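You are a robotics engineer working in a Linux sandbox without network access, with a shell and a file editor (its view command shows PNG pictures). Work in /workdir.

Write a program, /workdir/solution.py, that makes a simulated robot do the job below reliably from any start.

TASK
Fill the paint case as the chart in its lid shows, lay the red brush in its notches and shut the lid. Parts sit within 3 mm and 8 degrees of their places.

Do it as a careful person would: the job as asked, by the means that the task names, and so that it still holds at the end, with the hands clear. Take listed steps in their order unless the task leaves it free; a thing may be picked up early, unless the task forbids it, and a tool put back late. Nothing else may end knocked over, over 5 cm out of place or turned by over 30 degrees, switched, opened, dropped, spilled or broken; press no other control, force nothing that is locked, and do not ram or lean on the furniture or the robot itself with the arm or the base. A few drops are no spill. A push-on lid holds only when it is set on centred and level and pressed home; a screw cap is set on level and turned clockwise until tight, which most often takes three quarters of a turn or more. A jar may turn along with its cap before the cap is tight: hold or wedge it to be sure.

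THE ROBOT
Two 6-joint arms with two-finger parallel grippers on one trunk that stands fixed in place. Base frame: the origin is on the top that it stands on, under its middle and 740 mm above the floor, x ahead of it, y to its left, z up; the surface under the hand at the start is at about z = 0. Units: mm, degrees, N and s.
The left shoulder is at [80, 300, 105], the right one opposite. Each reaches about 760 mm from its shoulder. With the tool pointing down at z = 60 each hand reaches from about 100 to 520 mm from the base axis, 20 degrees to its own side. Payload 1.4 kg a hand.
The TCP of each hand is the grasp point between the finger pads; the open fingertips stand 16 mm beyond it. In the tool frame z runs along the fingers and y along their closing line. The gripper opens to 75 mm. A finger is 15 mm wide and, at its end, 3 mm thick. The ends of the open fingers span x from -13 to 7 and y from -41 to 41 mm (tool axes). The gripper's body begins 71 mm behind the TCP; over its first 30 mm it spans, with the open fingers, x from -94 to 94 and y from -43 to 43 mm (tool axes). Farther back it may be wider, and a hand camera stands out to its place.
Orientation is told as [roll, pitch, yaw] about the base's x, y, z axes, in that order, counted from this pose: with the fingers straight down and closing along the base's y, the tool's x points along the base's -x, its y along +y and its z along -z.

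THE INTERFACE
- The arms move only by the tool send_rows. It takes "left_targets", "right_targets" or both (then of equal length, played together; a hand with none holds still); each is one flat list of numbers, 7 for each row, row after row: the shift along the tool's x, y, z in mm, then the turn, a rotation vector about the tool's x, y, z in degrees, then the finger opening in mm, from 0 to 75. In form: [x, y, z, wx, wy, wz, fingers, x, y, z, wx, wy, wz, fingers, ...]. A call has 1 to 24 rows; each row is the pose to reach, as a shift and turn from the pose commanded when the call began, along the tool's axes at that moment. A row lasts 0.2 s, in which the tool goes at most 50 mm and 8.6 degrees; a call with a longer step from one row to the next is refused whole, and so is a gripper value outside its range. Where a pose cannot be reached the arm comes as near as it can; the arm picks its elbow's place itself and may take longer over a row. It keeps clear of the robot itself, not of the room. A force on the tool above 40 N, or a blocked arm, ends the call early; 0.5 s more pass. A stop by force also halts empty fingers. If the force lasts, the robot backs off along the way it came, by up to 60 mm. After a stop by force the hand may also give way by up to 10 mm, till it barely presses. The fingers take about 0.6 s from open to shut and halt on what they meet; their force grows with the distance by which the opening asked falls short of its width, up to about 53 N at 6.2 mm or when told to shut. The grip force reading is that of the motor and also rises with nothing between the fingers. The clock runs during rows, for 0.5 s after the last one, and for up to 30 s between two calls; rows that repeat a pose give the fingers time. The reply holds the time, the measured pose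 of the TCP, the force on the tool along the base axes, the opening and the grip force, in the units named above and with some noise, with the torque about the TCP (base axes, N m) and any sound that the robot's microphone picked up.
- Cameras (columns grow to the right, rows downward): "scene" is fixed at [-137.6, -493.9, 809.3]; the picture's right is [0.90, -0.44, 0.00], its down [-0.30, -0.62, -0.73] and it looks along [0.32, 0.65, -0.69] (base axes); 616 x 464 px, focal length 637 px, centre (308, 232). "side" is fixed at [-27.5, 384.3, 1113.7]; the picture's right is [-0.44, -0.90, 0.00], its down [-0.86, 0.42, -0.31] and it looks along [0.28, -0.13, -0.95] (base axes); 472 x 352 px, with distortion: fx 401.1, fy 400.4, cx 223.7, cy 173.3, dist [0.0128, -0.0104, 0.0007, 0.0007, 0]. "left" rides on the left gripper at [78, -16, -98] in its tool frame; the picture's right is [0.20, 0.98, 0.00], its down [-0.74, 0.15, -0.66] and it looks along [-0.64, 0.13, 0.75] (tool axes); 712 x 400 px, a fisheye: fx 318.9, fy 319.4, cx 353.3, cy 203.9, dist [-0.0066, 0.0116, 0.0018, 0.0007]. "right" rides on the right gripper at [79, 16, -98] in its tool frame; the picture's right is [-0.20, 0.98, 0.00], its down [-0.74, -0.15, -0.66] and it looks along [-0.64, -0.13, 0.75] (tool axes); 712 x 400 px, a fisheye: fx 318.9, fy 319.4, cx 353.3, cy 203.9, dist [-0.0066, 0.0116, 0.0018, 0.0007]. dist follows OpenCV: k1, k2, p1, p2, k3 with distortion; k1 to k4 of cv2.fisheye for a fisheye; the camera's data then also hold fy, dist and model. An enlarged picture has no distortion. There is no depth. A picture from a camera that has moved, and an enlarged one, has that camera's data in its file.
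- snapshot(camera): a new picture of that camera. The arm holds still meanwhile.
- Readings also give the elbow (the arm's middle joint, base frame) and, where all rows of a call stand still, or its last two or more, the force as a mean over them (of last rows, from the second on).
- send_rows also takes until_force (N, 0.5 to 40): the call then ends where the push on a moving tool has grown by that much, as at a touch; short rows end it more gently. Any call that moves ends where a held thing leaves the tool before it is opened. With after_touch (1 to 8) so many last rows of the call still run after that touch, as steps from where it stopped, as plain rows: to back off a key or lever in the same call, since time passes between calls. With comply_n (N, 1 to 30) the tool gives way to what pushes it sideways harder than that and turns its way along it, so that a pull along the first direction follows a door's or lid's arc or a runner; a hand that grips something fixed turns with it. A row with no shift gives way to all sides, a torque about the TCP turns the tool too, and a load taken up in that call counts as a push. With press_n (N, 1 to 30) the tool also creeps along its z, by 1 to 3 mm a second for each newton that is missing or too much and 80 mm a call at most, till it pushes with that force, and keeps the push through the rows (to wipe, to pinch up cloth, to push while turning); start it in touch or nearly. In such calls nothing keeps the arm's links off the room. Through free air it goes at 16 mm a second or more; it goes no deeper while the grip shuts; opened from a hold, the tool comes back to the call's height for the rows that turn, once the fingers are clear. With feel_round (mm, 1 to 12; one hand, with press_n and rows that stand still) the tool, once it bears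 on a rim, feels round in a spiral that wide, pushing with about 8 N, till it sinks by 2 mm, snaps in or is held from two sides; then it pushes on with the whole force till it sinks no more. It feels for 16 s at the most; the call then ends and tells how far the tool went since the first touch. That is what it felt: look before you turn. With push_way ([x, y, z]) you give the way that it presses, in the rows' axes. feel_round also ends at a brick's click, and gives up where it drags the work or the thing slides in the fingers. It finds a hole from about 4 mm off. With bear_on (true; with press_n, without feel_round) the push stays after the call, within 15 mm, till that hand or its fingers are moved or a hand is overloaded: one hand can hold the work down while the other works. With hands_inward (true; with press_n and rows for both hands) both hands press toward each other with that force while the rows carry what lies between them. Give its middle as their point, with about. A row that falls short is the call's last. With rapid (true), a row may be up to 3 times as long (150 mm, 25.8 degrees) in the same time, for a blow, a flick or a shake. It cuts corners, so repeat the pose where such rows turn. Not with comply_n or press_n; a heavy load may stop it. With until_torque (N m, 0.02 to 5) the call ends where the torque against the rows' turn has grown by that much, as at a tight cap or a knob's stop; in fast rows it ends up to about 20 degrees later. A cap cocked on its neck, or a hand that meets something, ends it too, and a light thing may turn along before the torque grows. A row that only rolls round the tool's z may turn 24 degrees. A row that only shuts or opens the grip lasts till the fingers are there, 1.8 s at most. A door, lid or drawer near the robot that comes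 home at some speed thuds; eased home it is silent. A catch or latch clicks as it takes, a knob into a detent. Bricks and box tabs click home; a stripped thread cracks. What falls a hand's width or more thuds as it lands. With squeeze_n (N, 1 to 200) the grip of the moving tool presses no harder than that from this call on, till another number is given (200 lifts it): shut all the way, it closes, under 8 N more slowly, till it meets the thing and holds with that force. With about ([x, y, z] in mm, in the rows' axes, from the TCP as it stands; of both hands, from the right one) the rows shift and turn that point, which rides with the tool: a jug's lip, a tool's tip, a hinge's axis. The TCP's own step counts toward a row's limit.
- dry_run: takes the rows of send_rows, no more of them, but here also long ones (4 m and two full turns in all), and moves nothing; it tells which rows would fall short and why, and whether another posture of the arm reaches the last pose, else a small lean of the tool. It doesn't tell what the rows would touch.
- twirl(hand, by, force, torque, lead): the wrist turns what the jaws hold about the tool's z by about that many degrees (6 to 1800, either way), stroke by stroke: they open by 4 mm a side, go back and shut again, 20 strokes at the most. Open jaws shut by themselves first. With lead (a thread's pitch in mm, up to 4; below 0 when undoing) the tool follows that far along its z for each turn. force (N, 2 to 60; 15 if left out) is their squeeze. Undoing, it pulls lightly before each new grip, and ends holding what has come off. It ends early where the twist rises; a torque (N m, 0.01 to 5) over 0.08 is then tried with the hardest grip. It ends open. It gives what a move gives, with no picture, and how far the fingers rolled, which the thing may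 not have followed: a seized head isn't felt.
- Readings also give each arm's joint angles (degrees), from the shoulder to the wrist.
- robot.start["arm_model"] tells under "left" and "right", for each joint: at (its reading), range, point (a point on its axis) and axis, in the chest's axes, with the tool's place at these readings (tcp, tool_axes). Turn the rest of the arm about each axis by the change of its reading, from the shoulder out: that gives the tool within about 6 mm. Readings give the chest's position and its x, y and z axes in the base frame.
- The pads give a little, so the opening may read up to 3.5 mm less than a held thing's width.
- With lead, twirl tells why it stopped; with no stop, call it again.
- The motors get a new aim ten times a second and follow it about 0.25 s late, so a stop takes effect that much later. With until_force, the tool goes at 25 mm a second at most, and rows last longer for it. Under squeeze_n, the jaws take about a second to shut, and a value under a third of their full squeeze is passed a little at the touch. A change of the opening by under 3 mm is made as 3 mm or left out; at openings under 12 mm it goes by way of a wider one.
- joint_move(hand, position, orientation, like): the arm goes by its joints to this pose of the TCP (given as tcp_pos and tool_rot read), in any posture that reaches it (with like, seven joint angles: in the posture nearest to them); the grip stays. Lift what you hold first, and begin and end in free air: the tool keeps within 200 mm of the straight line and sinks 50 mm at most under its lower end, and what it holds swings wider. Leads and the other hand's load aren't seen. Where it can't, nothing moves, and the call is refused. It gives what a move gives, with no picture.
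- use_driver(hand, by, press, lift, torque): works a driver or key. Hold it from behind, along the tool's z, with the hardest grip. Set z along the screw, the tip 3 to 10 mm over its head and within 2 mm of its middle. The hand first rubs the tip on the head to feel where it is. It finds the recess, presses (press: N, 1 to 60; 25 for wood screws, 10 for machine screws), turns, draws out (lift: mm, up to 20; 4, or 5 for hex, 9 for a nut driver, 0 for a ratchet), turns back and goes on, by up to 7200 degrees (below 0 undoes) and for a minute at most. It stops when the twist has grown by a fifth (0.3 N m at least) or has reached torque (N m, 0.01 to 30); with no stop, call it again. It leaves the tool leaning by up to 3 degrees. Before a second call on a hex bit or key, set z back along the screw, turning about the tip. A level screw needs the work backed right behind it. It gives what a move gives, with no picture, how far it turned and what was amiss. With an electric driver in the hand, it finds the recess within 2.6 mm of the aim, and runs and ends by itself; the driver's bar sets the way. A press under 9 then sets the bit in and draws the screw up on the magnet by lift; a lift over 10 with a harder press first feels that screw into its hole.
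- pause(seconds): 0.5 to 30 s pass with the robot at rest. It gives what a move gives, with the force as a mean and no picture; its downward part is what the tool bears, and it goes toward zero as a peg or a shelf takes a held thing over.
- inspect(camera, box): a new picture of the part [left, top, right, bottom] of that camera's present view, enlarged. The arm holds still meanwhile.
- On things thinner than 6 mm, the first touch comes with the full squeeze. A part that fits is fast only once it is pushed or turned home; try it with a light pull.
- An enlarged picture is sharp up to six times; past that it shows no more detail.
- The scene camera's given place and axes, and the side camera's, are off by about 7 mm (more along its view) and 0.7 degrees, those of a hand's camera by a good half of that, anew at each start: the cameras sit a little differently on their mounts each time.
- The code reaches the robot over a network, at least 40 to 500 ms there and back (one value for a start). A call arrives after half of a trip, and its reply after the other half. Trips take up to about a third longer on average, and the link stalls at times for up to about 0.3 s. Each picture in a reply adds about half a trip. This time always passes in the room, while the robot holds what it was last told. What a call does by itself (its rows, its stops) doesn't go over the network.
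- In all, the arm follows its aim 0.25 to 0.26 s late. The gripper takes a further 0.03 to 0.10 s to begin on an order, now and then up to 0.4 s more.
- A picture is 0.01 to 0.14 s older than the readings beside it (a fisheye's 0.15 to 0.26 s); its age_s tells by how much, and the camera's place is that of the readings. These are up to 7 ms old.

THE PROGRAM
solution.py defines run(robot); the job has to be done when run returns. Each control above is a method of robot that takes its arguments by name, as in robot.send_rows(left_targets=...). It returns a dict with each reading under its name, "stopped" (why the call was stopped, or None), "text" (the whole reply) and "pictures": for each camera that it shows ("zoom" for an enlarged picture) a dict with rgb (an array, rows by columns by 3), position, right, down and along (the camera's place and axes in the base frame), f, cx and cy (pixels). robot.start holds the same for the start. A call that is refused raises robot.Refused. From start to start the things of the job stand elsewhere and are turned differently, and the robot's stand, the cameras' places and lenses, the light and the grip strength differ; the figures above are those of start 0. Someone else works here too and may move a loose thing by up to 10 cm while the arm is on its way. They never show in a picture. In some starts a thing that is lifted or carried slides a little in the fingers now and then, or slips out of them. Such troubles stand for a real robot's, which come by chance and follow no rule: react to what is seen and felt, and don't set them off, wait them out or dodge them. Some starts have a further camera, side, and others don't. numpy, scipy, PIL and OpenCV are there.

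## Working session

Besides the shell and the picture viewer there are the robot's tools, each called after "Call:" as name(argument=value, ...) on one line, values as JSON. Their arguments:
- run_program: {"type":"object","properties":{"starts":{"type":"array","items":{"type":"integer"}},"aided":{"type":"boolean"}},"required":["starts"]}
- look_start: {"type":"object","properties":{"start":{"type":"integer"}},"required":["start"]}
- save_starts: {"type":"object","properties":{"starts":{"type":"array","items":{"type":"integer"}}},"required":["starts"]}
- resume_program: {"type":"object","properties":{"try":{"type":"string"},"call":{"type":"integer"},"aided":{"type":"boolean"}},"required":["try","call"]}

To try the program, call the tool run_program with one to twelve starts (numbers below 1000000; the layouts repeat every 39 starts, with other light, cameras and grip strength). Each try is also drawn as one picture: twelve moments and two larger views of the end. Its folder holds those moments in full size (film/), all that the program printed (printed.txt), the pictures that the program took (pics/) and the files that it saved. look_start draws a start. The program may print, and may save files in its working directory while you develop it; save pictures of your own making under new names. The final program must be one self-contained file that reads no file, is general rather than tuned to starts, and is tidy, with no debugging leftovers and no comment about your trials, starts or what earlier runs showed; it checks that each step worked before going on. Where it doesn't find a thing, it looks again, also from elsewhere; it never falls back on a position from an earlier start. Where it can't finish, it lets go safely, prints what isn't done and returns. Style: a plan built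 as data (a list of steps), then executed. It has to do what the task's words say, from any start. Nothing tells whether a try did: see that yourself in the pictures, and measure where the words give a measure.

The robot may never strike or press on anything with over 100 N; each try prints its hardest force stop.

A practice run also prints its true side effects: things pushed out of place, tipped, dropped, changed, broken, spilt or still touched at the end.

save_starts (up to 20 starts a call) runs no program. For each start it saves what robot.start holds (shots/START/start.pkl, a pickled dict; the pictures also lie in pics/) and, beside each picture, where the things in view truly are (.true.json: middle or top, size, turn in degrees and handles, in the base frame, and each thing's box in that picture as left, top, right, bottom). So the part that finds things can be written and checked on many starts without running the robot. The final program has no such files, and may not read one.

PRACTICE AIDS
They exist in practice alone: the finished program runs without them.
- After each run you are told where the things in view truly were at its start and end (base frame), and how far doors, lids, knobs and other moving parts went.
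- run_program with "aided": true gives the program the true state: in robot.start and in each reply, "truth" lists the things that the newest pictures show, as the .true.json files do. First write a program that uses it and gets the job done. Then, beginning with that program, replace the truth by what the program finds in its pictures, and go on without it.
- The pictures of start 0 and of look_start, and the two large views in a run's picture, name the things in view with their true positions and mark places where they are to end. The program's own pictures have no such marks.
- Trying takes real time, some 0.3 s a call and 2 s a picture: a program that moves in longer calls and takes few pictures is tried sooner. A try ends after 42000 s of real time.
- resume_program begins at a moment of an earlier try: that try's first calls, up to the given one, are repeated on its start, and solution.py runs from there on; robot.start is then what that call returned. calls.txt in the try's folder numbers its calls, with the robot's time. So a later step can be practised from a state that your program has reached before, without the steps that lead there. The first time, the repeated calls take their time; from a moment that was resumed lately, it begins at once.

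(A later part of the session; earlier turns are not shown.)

```bash
cd /workdir; wc -l src/*.py dev/*.py
```

```text
   323 src/10_geometry.py
   135 src/20_space.py
   277 src/30_picture.py
   129 src/40_models.py
    80 src/45_table.py
   175 src/47_find.py
   174 src/50_arm.py
   101 src/52_parts.py
   173 src/55_scene.py
   144 src/60_job.py
   370 src/62_carry.py
   172 src/64_lid.py
   274 src/70_survey.py
    16 dev/an_servo.py
    46 dev/base.py
    26 dev/cal_case.py
    25 dev/cal_case2.py
    27 dev/cal_finger.py
    26 dev/cal_finger2.py
     7 dev/cal_lid.py
    30 dev/cal_lid2.py
    21 dev/cal_lid3.py
    13 dev/cal_pan.py
    41 dev/cal_pan2.py
    48 dev/casefit0.py
    19 dev/ctx.py
    10 dev/ed.py
    30 dev/exp_common.py
    42 dev/exp_data.py
    27 dev/exp_dry.py
    78 dev/exp_ins.py
    19 dev/exp_lid.py
    45 dev/exp_pick.py
    26 dev/exp_servo.py
    10 dev/exp_survey.py
     7 dev/exp_world.py
    49 dev/feas.py
    27 dev/gridview.py
    79 dev/harness.py
    24 dev/kin0.py
    26 dev/lib.py
     8 dev/logmont.py
    18 dev/mk_tables.py
    13 dev/mont.py
    25 dev/oracle.py
    28 dev/plot_layouts.py
    12 dev/pm.py
    18 dev/rec.py
    37 dev/replay.py
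    20 dev/summ.py
    15 dev/t1.py
    15 dev/t2.py
    15 dev/t3.py
    33 dev/t4.py
    10 dev/t5.py
    20 dev/t6.py
    17 dev/t7.py
    21 dev/t8.py
    12 dev/t_all.py
    22 dev/t_col.py
    17 dev/t_find.py
    12 dev/t_trap.py
    25 dev/topdown.py
  3784 total
```

```bash
cd /workdir; cat src/10_geometry.py src/20_space.py
```

```text
import itertools
from contextlib import suppress
from dataclasses import dataclass, field
from functools import cached_property, partial

import cv2
import numpy as np
from scipy import ndimage
from scipy.optimize import least_squares, linear_sum_assignment
from scipy.spatial.transform import Rotation

# ---------------------------------------------------------------------------
# Frames
# ---------------------------------------------------------------------------

TOOL_DOWN = np.diag([-1.0, 1.0, -1.0])


def rot(axis, degrees):
    """Rotation matrices about a base axis (0, 1, 2); degrees may be an array."""
    a = np.radians(np.asarray(degrees, float))
    i, j = (axis + 1) % 3, (axis + 2) % 3
    m = np.zeros(a.shape + (3, 3))
    m[..., axis, axis] = 1
    m[..., i, i] = m[..., j, j] = np.cos(a)
    m[..., j, i] = np.sin(a)
    m[..., i, j] = -np.sin(a)
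    return m


def frame(r=np.eye(3), p=(0, 0, 0)):
    r, p = np.asarray(r, float), np.asarray(p, float)
    t = np.zeros(np.broadcast_shapes(r.shape[:-2], p.shape[:-1]) + (4, 4))
    t[..., :3, :3], t[..., :3, 3], t[..., 3, 3] = r, p, 1
    return t


def shift(x=0.0, y=0.0, z=0.0):
    return frame(p=(x, y, z))


def flat(x, y, yaw, z=0.0):
    return frame(rot(2, yaw), (x, y, z))


def inv(t):
    r = np.swapaxes(t[..., :3, :3], -1, -2)
    return frame(r, -(r @ t[..., :3, 3:])[..., 0])


def apply(t, points):
    return np.asarray(points, float) @ np.swapaxes(t[..., :3, :3], -1, -2) + (
        t[:3, 3] if t.ndim == 2 else t[..., None, :3, 3])


def to_vector(t):
    """Shift (mm) and rotation vector (degrees) of a frame."""
    return np.concatenate([t[..., :3, 3], Rotation.from_matrix(t[..., :3, :3]).as_rotvec(degrees=True)], -1)


def from_vector(v):
    v = np.asarray(v, float)
    return frame(Rotation.from_rotvec(v[..., 3:], degrees=True).as_matrix(), v[..., :3])


def between(a, b, fractions):
    return a @ from_vector(np.outer(fractions, to_vector(inv(a) @ b)))


def yaw_of(t):
    return np.degrees(np.arctan2(t[..., 1, 0], t[..., 0, 0]))


def tilt_of(t):
    return np.degrees(np.arccos(np.clip(t[..., 2, 2], -1, 1)))


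def level(t, z=0.0):
    return flat(t[0, 3], t[1, 3], yaw_of(t), z)


def wrap(degrees, period=360.0):
    return (degrees + period / 2) % period - period / 2


def norm(v):
    return np.linalg.norm(v, axis=-1)


def unit(v):
    return v / np.maximum(norm(v), 1e-9)[..., None]


def line(a, b, step):
    a, b = np.asarray(a, float), np.asarray(b, float)
    return np.linspace(a, b, max(2, int(np.ceil(norm(b - a) / step)) + 1))


def loop(half_x, half_y, z, step):
    """Points round a rectangle."""
    corners = np.array([(-half_x, -half_y, z), (half_x, -half_y, z), (half_x, half_y, z), (-half_x, half_y, z)])
    sides = [line(a, b, step) for a, b in zip(corners, np.roll(corners, -1, 0))]
    return np.vstack([(side[1:] + side[:-1]) / 2 for side in sides])


def grid(*axes):
    return np.stack(np.meshgrid(*axes, indexing="ij"), -1).reshape(-1, len(axes)).astype(float)


# ---------------------------------------------------------------------------
# The things of the job (mm). The case's x runs along its hinge, its y toward it.
# ---------------------------------------------------------------------------

PAN = np.array([24.0, 36.0, 15.0])
CASE_HALF = (122.0, 80.0)
TRAY_Z, FLOOR_Z = 11.0, 6.0
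TRAY = (115.0, -40.0, 73.0)
WELL_HALF = (12.5, 18.5)
PAINT_HALF, PAINT_Z, PAN_ROUND = (10.66, 16.66), (14.05, 14.5), 0.9
WELLS = [(35.0 * (column - 2.5), y) for y in (42.0, -14.0) for column in range(6)]
NOTCH_X, NOTCH_Y, NOTCH_TOP = 40.0, -57.0, 18.0
HINGE = (0.0, 82.0, 12.0)
LID_LENGTH, LID_INNER, LID_OUTER, LID_OPEN = 163.0, -1.0, 18.0, 112.0
SWATCHES = np.array([(35.0 * (column - 2.5), y, 13.5) for y in (-106.0, -51.0) for column in range(6)])
BRUSH_HALF, BRUSH_RADIUS, FERRULE_X, REST_Z, LAID_Z = 78.0, 4.5, 32.0, 18.0, 15.0
BRUSH_GOALS = shift(0, NOTCH_Y, LAID_Z)[None]


def well_goals(well):
    """A pan may sit in its well either way round."""
    return np.array([flat(*WELLS[well], yaw, FLOOR_Z) for yaw in (0, 180)])


def lid_frame(case, angle):
    """Origin on the hinge; shut, the lid lies along -y and above z = 0."""
    return case @ frame(rot(0, -angle), HINGE)


# ---------------------------------------------------------------------------
# The arms
# ---------------------------------------------------------------------------

SIDE = {"left": 1.0, "right": -1.0}
UPPER_ARM, FOREARM, WRIST_LINK = 264.0, (245.0, 60.0), 74.0
WRIST_IN_TOOL = np.array([-44.0, 0.0, -166.3])
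FLANGE = np.array([[0.0, 0.0, 1.0], [0.0, 1.0, 0.0], [-1.0, 0.0, 0.0]])
JOINT_LOW = np.array([-140.0, -80.0, 14.0, -88.0, -88.0, -118.0])
JOINT_HIGH = np.array([140.0, 118.0, 175.0, 88.0, 88.0, 118.0])
TIP_Z, TIP_FRONT, TIP_BACK = 16.0, 6.5, -4.5


def arm_base(side):
    return np.array([60.0, 300.0 * SIDE[side], 105.0])


def joints_of(side, tool):
    """Joint angles (swing, shoulder, elbow, wrist pitch, wrist yaw, roll) for tool frames."""
    r = tool[..., :3, :3]
    w = tool[..., :3, 3] + r @ WRIST_IN_TOOL - arm_base(side)
    swing = np.degrees(np.arctan2(w[..., 1], w[..., 0]))
    m = rot(2, -swing) @ r @ FLANGE.T
    yaw = np.degrees(np.arcsin(np.clip(m[..., 1, 0], -1, 1)))
    pitch = np.degrees(np.arctan2(-m[..., 2, 0], m[..., 0, 0]))
    m = rot(2, -yaw) @ rot(1, -pitch) @ m
    roll = np.degrees(np.arctan2(m[..., 2, 1], m[..., 1, 1]))
    out = np.hypot(w[..., 0], w[..., 1]) - 20 - WRIST_LINK * np.cos(np.radians(pitch))
    up = w[..., 2] + WRIST_LINK * np.sin(np.radians(pitch))
    span = np.hypot(out, up)
    cosine = (UPPER_ARM ** 2 + span ** 2 - np.hypot(*FOREARM) ** 2) / (2 * UPPER_ARM * span)
    shoulder = np.arctan2(out, up) - np.arccos(np.clip(cosine, -1, 1))
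    fore = np.degrees(np.arctan2(UPPER_ARM * np.cos(shoulder) - up, out - UPPER_ARM * np.sin(shoulder))
                      + np.arctan2(FOREARM[1], FOREARM[0]))
    shoulder = np.degrees(shoulder)
    elbow = fore - shoulder + 90 - 300 * np.maximum(cosine - 1, 0)
    return np.stack([swing, shoulder, elbow, pitch - fore, yaw, roll], -1)


def links_of(side, q):
    """Frames of the upper arm, the forearm, the wrist and the tool."""
    upper = frame(rot(2, q[..., 0]), arm_base(side)) @ frame(rot(1, q[..., 1]), (20, 0, 0))
    fore = upper @ frame(rot(1, q[..., 2] - 90), (0, 0, UPPER_ARM))
    wrist = fore @ frame(rot(1, q[..., 3]), (FOREARM[0], 0, FOREARM[1]))
    tool = wrist @ frame(rot(2, q[..., 4]) @ rot(0, q[..., 5]) @ FLANGE, (WRIST_LINK, 0, 0))
    return upper, fore, wrist, tool @ shift(*-WRIST_IN_TOOL)


def joint_room(q):
    return np.minimum(q - JOINT_LOW, JOINT_HIGH - q).min(-1)


def balls(points, radius):
    points = np.asarray(points, float).reshape(-1, 3)
    return np.column_stack([points, np.full(len(points), float(radius))])


LINK_BALLS = (
    balls(line((0, 0, 90), (0, 0, UPPER_ARM), 45), 44),
    np.vstack([balls((0, 0, 40), 50), balls(line((50, 0, 60), (200, 0, 60), 40), 38),
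               balls((FOREARM[0], 0, FOREARM[1]), 50)]),
    np.vstack([balls([(45, 0, 0), (74, 0, 0)], 40), balls([(72, 0, 50), (72, 0, 78)], 43)]),
)
# A finger's sections: z, its front and back x, and its thickness there.
FINGER = np.array([(15.5, 6.8, -5, 2.2), (6, 7, -12.5, 4), (-4, 7, -20.5, 6), (-15, 7.5, -30, 8.5), (-27, 11, -50, 14),
                   (-37, 13, -72, 18), (-45, 14, -96, 22), (-58, 15, -96, 26), (-70, 15, -96, 26)], float)
FINGER_POINTS = np.vstack([line((front, y, z), (back, y, z), 6 if z > 0 else 22)
                           for z, front, back, thick in FINGER for y in ((0, thick) if z > -20 else (thick,))])


def hand_balls(side, opening):
    fingers = [(FINGER_POINTS + (0, opening / 2, 0)) * (1, s, 1) for s in (1, -1)]
    camera = np.array([86.0, -17.0 * SIDE[side], -106.0])
    return np.vstack([
        balls(fingers, 0),
        balls(grid((-82, -44, -6), (-32, 0, 32), (-68,)), 15),
        balls((-84, 0, -88), 20),
        balls(line((-44, 0, -85), (-44, 0, -160), 25), 32),
        balls(line((0, camera[1] / 3, -108), camera, 18), 9),
        balls(camera, 21),
    ])


def arm_balls(side, q, opening, load=None):
    """Centres and radii of balls that enclose the arm; load is more balls in the tool frame."""
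    hand = hand_balls(side, opening)
    parts = LINK_BALLS + (hand if load is None else np.vstack([hand, load]),)
    centres = [apply(t, part[:, :3]) for t, part in zip(links_of(side, q), parts)]
    return np.concatenate(centres, -2), np.concatenate([part[:, 3] for part in parts])


# ---------------------------------------------------------------------------
# Obstacles
# ---------------------------------------------------------------------------

@dataclass
class Box:
    pose: np.ndarray
    half: np.ndarray
    pad: float = 0.0

    @property
    def top(self):
        return self.pose[2, 3] + np.abs(self.pose[2, :3]) @ self.half + self.pad

    def distance(self, points):
        d = np.abs(apply(inv(self.pose), points)) - self.half
        return norm(np.maximum(d, 0)) + np.minimum(d.max(-1), 0) - self.pad

    def blocks(self, points, eye):
        """Whether the box stands between the points and the eye."""
        start, end = apply(inv(self.pose), points), apply(inv(self.pose), eye)
        way = np.where(np.abs(end - start) < 1e-9, 1e-9, end - start)
        reach = (self.half + self.pad) * np.sign(way)
        enters, leaves = ((-reach - start) / way).max(-1), ((reach - start) / way).min(-1)
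        return (enters < leaves) & (leaves > 0) & (enters < 1)

    def corners(self):
        return apply(self.pose, grid(*[(-1, 1)] * 3) * (self.half + self.pad))


@dataclass
class Rod:
    a: np.ndarray
    b: np.ndarray
    radius: float

    @property
    def top(self):
        return max(self.a[2], self.b[2]) + self.radius

    def distance(self, points):
        axis = np.subtract(self.b, self.a)
        along = np.clip((points - self.a) @ axis / (axis @ axis), 0, 1)
        return norm(points - self.a - along[..., None] * axis) - self.radius


def block(pose, low, high, pad=0.0):
    low, high = np.array(low, float), np.array(high, float)
    return Box(pose @ shift(*(low + high) / 2), (high - low) / 2, pad)


def in_sight(points, eye, boxes):
    seen = np.ones(np.shape(points)[:-1], bool)
    for box in boxes:
        seen = seen & ~box.blocks(points, eye)
    return seen


def pan_block(pose, pad=0.0):
    return block(pose, PAN * (-0.5, -0.5, 0), PAN * (0.5, 0.5, 1), pad)


def case_blocks(case):
    (x, y), (side, front, back) = CASE_HALF, TRAY
    return [block(case, (-x, front, 0), (x, y, TRAY_Z)), block(case, (-x, -y, 0), (x, front, FLOOR_Z)),
            block(case, (-x, -y, 0), (x, -back, TRAY_Z)),
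            block(case, (-x, -y, 0), (-side, y, TRAY_Z)), block(case, (side, -y, 0), (x, y, TRAY_Z))]


def notch_blocks(case):
    return [block(case, (x - 4, -73, 0), (x + 4, -40, NOTCH_TOP)) for x in (-NOTCH_X, NOTCH_X)]


def lid_blocks(case, angle):
    lid = lid_frame(case, angle)
    return [block(lid, (-CASE_HALF[0], -LID_LENGTH, LID_INNER), (CASE_HALF[0], 0, LID_OUTER)),
            block(lid, (-19, -LID_LENGTH - 13, 8), (19, -LID_LENGTH, LID_OUTER + 1))]


def brush_block(pose, pad=0.0):
    return Box(pose, np.array([BRUSH_HALF, BRUSH_RADIUS, BRUSH_RADIUS]), pad)


def rest_blocks(rest):
    return [block(rest, (-45, -20, 0), (45, 20, 5))] + [block(rest, (x - 5, -20, 0), (x + 5, 20, 20)) for x in (-40, 40)]


POSTS = [Rod((0, 0, -20), (0, 0, 8), 52), Rod((0, 0, 30), (0, 0, 70), 38), Rod((0, 0, 90), (-190, 0, 635), 20),
         Rod((60, 300, 0), (70, 300, 105), 46), Rod((60, -300, 0), (70, -300, 105), 46)]
FOOT_PLATES = [block(flat(60, y, 0), (-40, -102, 0), (40, 102, 6)) for y in (-300, 300)]
# The arms refuse to bring a hand nearer to their stands than this.
TRUNK = POSTS[:3] + [stand for y in (-300, 300) for stand in (
    block(flat(60, y, 0), (-23, -97, 0), (23, 97, 46), 18), Rod((60, y, 95), (60, y, 105), 70),
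    Rod((60, y, 0), (60, y, 165), 50))]


class Space:
    """The room that one arm has among a set of obstacles, and ways through it."""

    LOW = 45.0
    TRAVEL_GAP = 12.0
    WEIGHTS = np.array([6.0, 1.0, 1.0, 2.0, 3.0, 3.0])

    def __init__(self, side, obstacles, opening, load=None, other=None, spoilt=()):
        self.side, self.opening, self.load, self.other, self.spoilt = side, opening, load, other, spoilt
        self.low = [o for o in obstacles if o.top < self.LOW]
        self.tall = [o for o in obstacles if o.top >= self.LOW]

    def gaps(self, tools):
        """Clearance (mm, 30 at most) for each tool frame; -99 where the joints don't reach."""
        tools = np.asarray(tools).reshape(-1, 4, 4)
        q = joints_of(self.side, tools)
        reached = joint_room(q) > 1.5
        result = np.full(len(tools), -99.0)
        if not reached.any():
            return result
        centres, radii = arm_balls(self.side, q[reached], self.opening, self.load)
        lever = norm(centres - apply(tools[reached], [(0, 0, TIP_Z)]))
        radii = radii + 0.045 * np.clip(lever - 20, 0, 300)
        gap = np.minimum(centres[..., 2] - radii, 30.0)
        low = centres[..., 2] - radii < self.LOW + 30
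        gap[low] = np.minimum(gap[low], self._distance(self.low, centres[low]) - radii[low])
        gap = np.minimum(gap, self._distance(self.tall, centres) - radii)
        outer = len(LINK_BALLS[0]) + len(LINK_BALLS[1]) - 1
        gap[:, outer:] = np.minimum(gap[:, outer:], self._distance(TRUNK, centres[:, outer:]) - radii[:, outer:])
        if self.other is not None:
            near, sizes = self.other
            squared = (centres ** 2).sum(-1)[..., None] + (near ** 2).sum(-1) - 2 * centres @ near.T
            gap = np.minimum(gap, (np.sqrt(np.maximum(squared, 0)) - sizes).min(-1) - radii)
        result[reached] = gap.min(-1)
        return result

    def dislike(self, tools):
        """How like each tool frame is to those at which something has gone wrong."""
        total = np.zeros(len(tools))
        for spoilt in self.spoilt:
            off = to_vector(inv(spoilt) @ tools)
            total += 6 * ramp(norm(off[:, :3]), 70, 40) * ramp(norm(off[:, 3:]), 35, 5)
        return total

    @staticmethod
    def _distance(obstacles, points):
        d = np.full(points.shape[:-1], 999.0)
        for o in obstacles:
            d = np.minimum(d, o.distance(points))
        return d

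    def coordinates(self, tool):
        """Bearing, radius and height about the arm's base; heading off the bearing, pitch and lean."""
        x, y = tool[:2, 3] - arm_base(self.side)[:2]
        bearing = np.degrees(np.arctan2(y, x))
        lean, pitch, yaw = Rotation.from_matrix(tool[:3, :3] @ TOOL_DOWN).as_euler("xyz", degrees=True)
        return np.array([bearing, np.hypot(x, y), tool[2, 3], wrap(yaw - bearing), pitch, lean])

    def tools(self, c):
        c = np.asarray(c, float)
        bearing = np.radians(c[..., 0])
        x, y = arm_base(self.side)[:2]
        place = np.stack([x + c[..., 1] * np.cos(bearing), y + c[..., 1] * np.sin(bearing), c[..., 2]], -1)
        return frame(rot(2, c[..., 0] + c[..., 3]) @ rot(1, c[..., 4]) @ rot(0, c[..., 5]) @ TOOL_DOWN, place)

    def length(self, a, b):
        return norm((b - a) * self.WEIGHTS)

    def steps(self, a, b, step=10.0):
        return np.linspace(a, b, int(self.length(a, b) / step) + 2)

    def way(self, start, goal, rng):
        """Tool frames of a clear way from start to goal, or None. A loaded hand keeps its tilt and stays low."""
        ends = np.array([self.coordinates(start), self.coordinates(goal)])
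        end_gaps = np.minimum(self.gaps(np.array([start, goal])), self.TRAVEL_GAP) - 1.0
        if end_gaps[1] < -8:
            return None

        def free(c):
            need = np.minimum(self.TRAVEL_GAP, (end_gaps + 0.06 * self.length(c[:, None], ends)).min(-1))
            if end_gaps[0] < -50:
                need = np.where(self.length(c, ends[0]) < 30, -100, np.maximum(need, 0))
            return self.gaps(self.tools(c)) >= need

        def clear(a, b):
            return free(self.steps(a, b)).all()

        corners = [ends[0], ends[1]] if clear(*ends) else self._search(ends, free, rng)
        if corners is None:
            return None
        for _ in range(30 if len(corners) > 2 else 0):
            dense = np.vstack([self.steps(a, b, 30)[:-1] for a, b in zip(corners, corners[1:])] + [corners[-1]])
            owner = np.concatenate([[k] * (len(self.steps(a, b, 30)) - 1)
                                    for k, (a, b) in enumerate(zip(corners, corners[1:]))] + [[len(corners) - 1]])
            i, j = sorted(rng.integers(len(dense), size=2))
            if owner[j] > owner[i] and clear(dense[i], dense[j]):
                corners = corners[:owner[i] + 1] + [dense[i], dense[j]] + corners[owner[j] + 1:]
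        return self.tools(np.vstack([self.steps(a, b, 15)[1:] for a, b in zip(corners, corners[1:])]))

    def _search(self, ends, free, rng):
        """Grow a tree from either end until the two meet."""
        trees = [[(ends[0], None)], [(ends[1], None)]]

        def grow(tree, target):
            k = int(np.argmin(self.length(np.array([c for c, _ in tree]), target)))
            steps = self.steps(tree[k][0], target)
            ok = free(steps)
            n = len(ok) if ok.all() else int(np.argmin(ok))
            for c in [*steps[6:n - 1:8], *(steps[n - 1:n] if n > 1 else [])]:
                tree.append((c, k))
                k = len(tree) - 1
            return k, ok.all()

        def branch(tree, k):
            return [] if k is None else branch(tree, tree[k][1]) + [tree[k][0]]

        low, high = ends.min(0), ends.max(0)
        for attempt in range(400):
            width = min(1.0, 0.25 + attempt / 80)
            loose = width if self.load is None else max(0.0, width - 0.6)
            below = np.array([25, 60 + 200 * width, 0, 60 * width, 45 * loose, 30 * loose])
            above = np.array([25, 120 * width, 30 + 200 * (width if self.load is None else width ** 2),
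                              60 * width, 15 * loose, 30 * loose])
            targets = rng.uniform(np.maximum(low - below, (-150, 110, 0, -125, -70, -70)), high + above, (12, 6))
            targets = targets[free(targets)]
            if len(targets):
                first = attempt % 2
                i, _ = grow(trees[first], targets[0])
                j, met = grow(trees[1 - first], trees[first][i][0])
                if met:
                    corners = branch(trees[first], i) + branch(trees[1 - first], j)[::-1]
                    return corners[::-1] if first else corners
        return None
```

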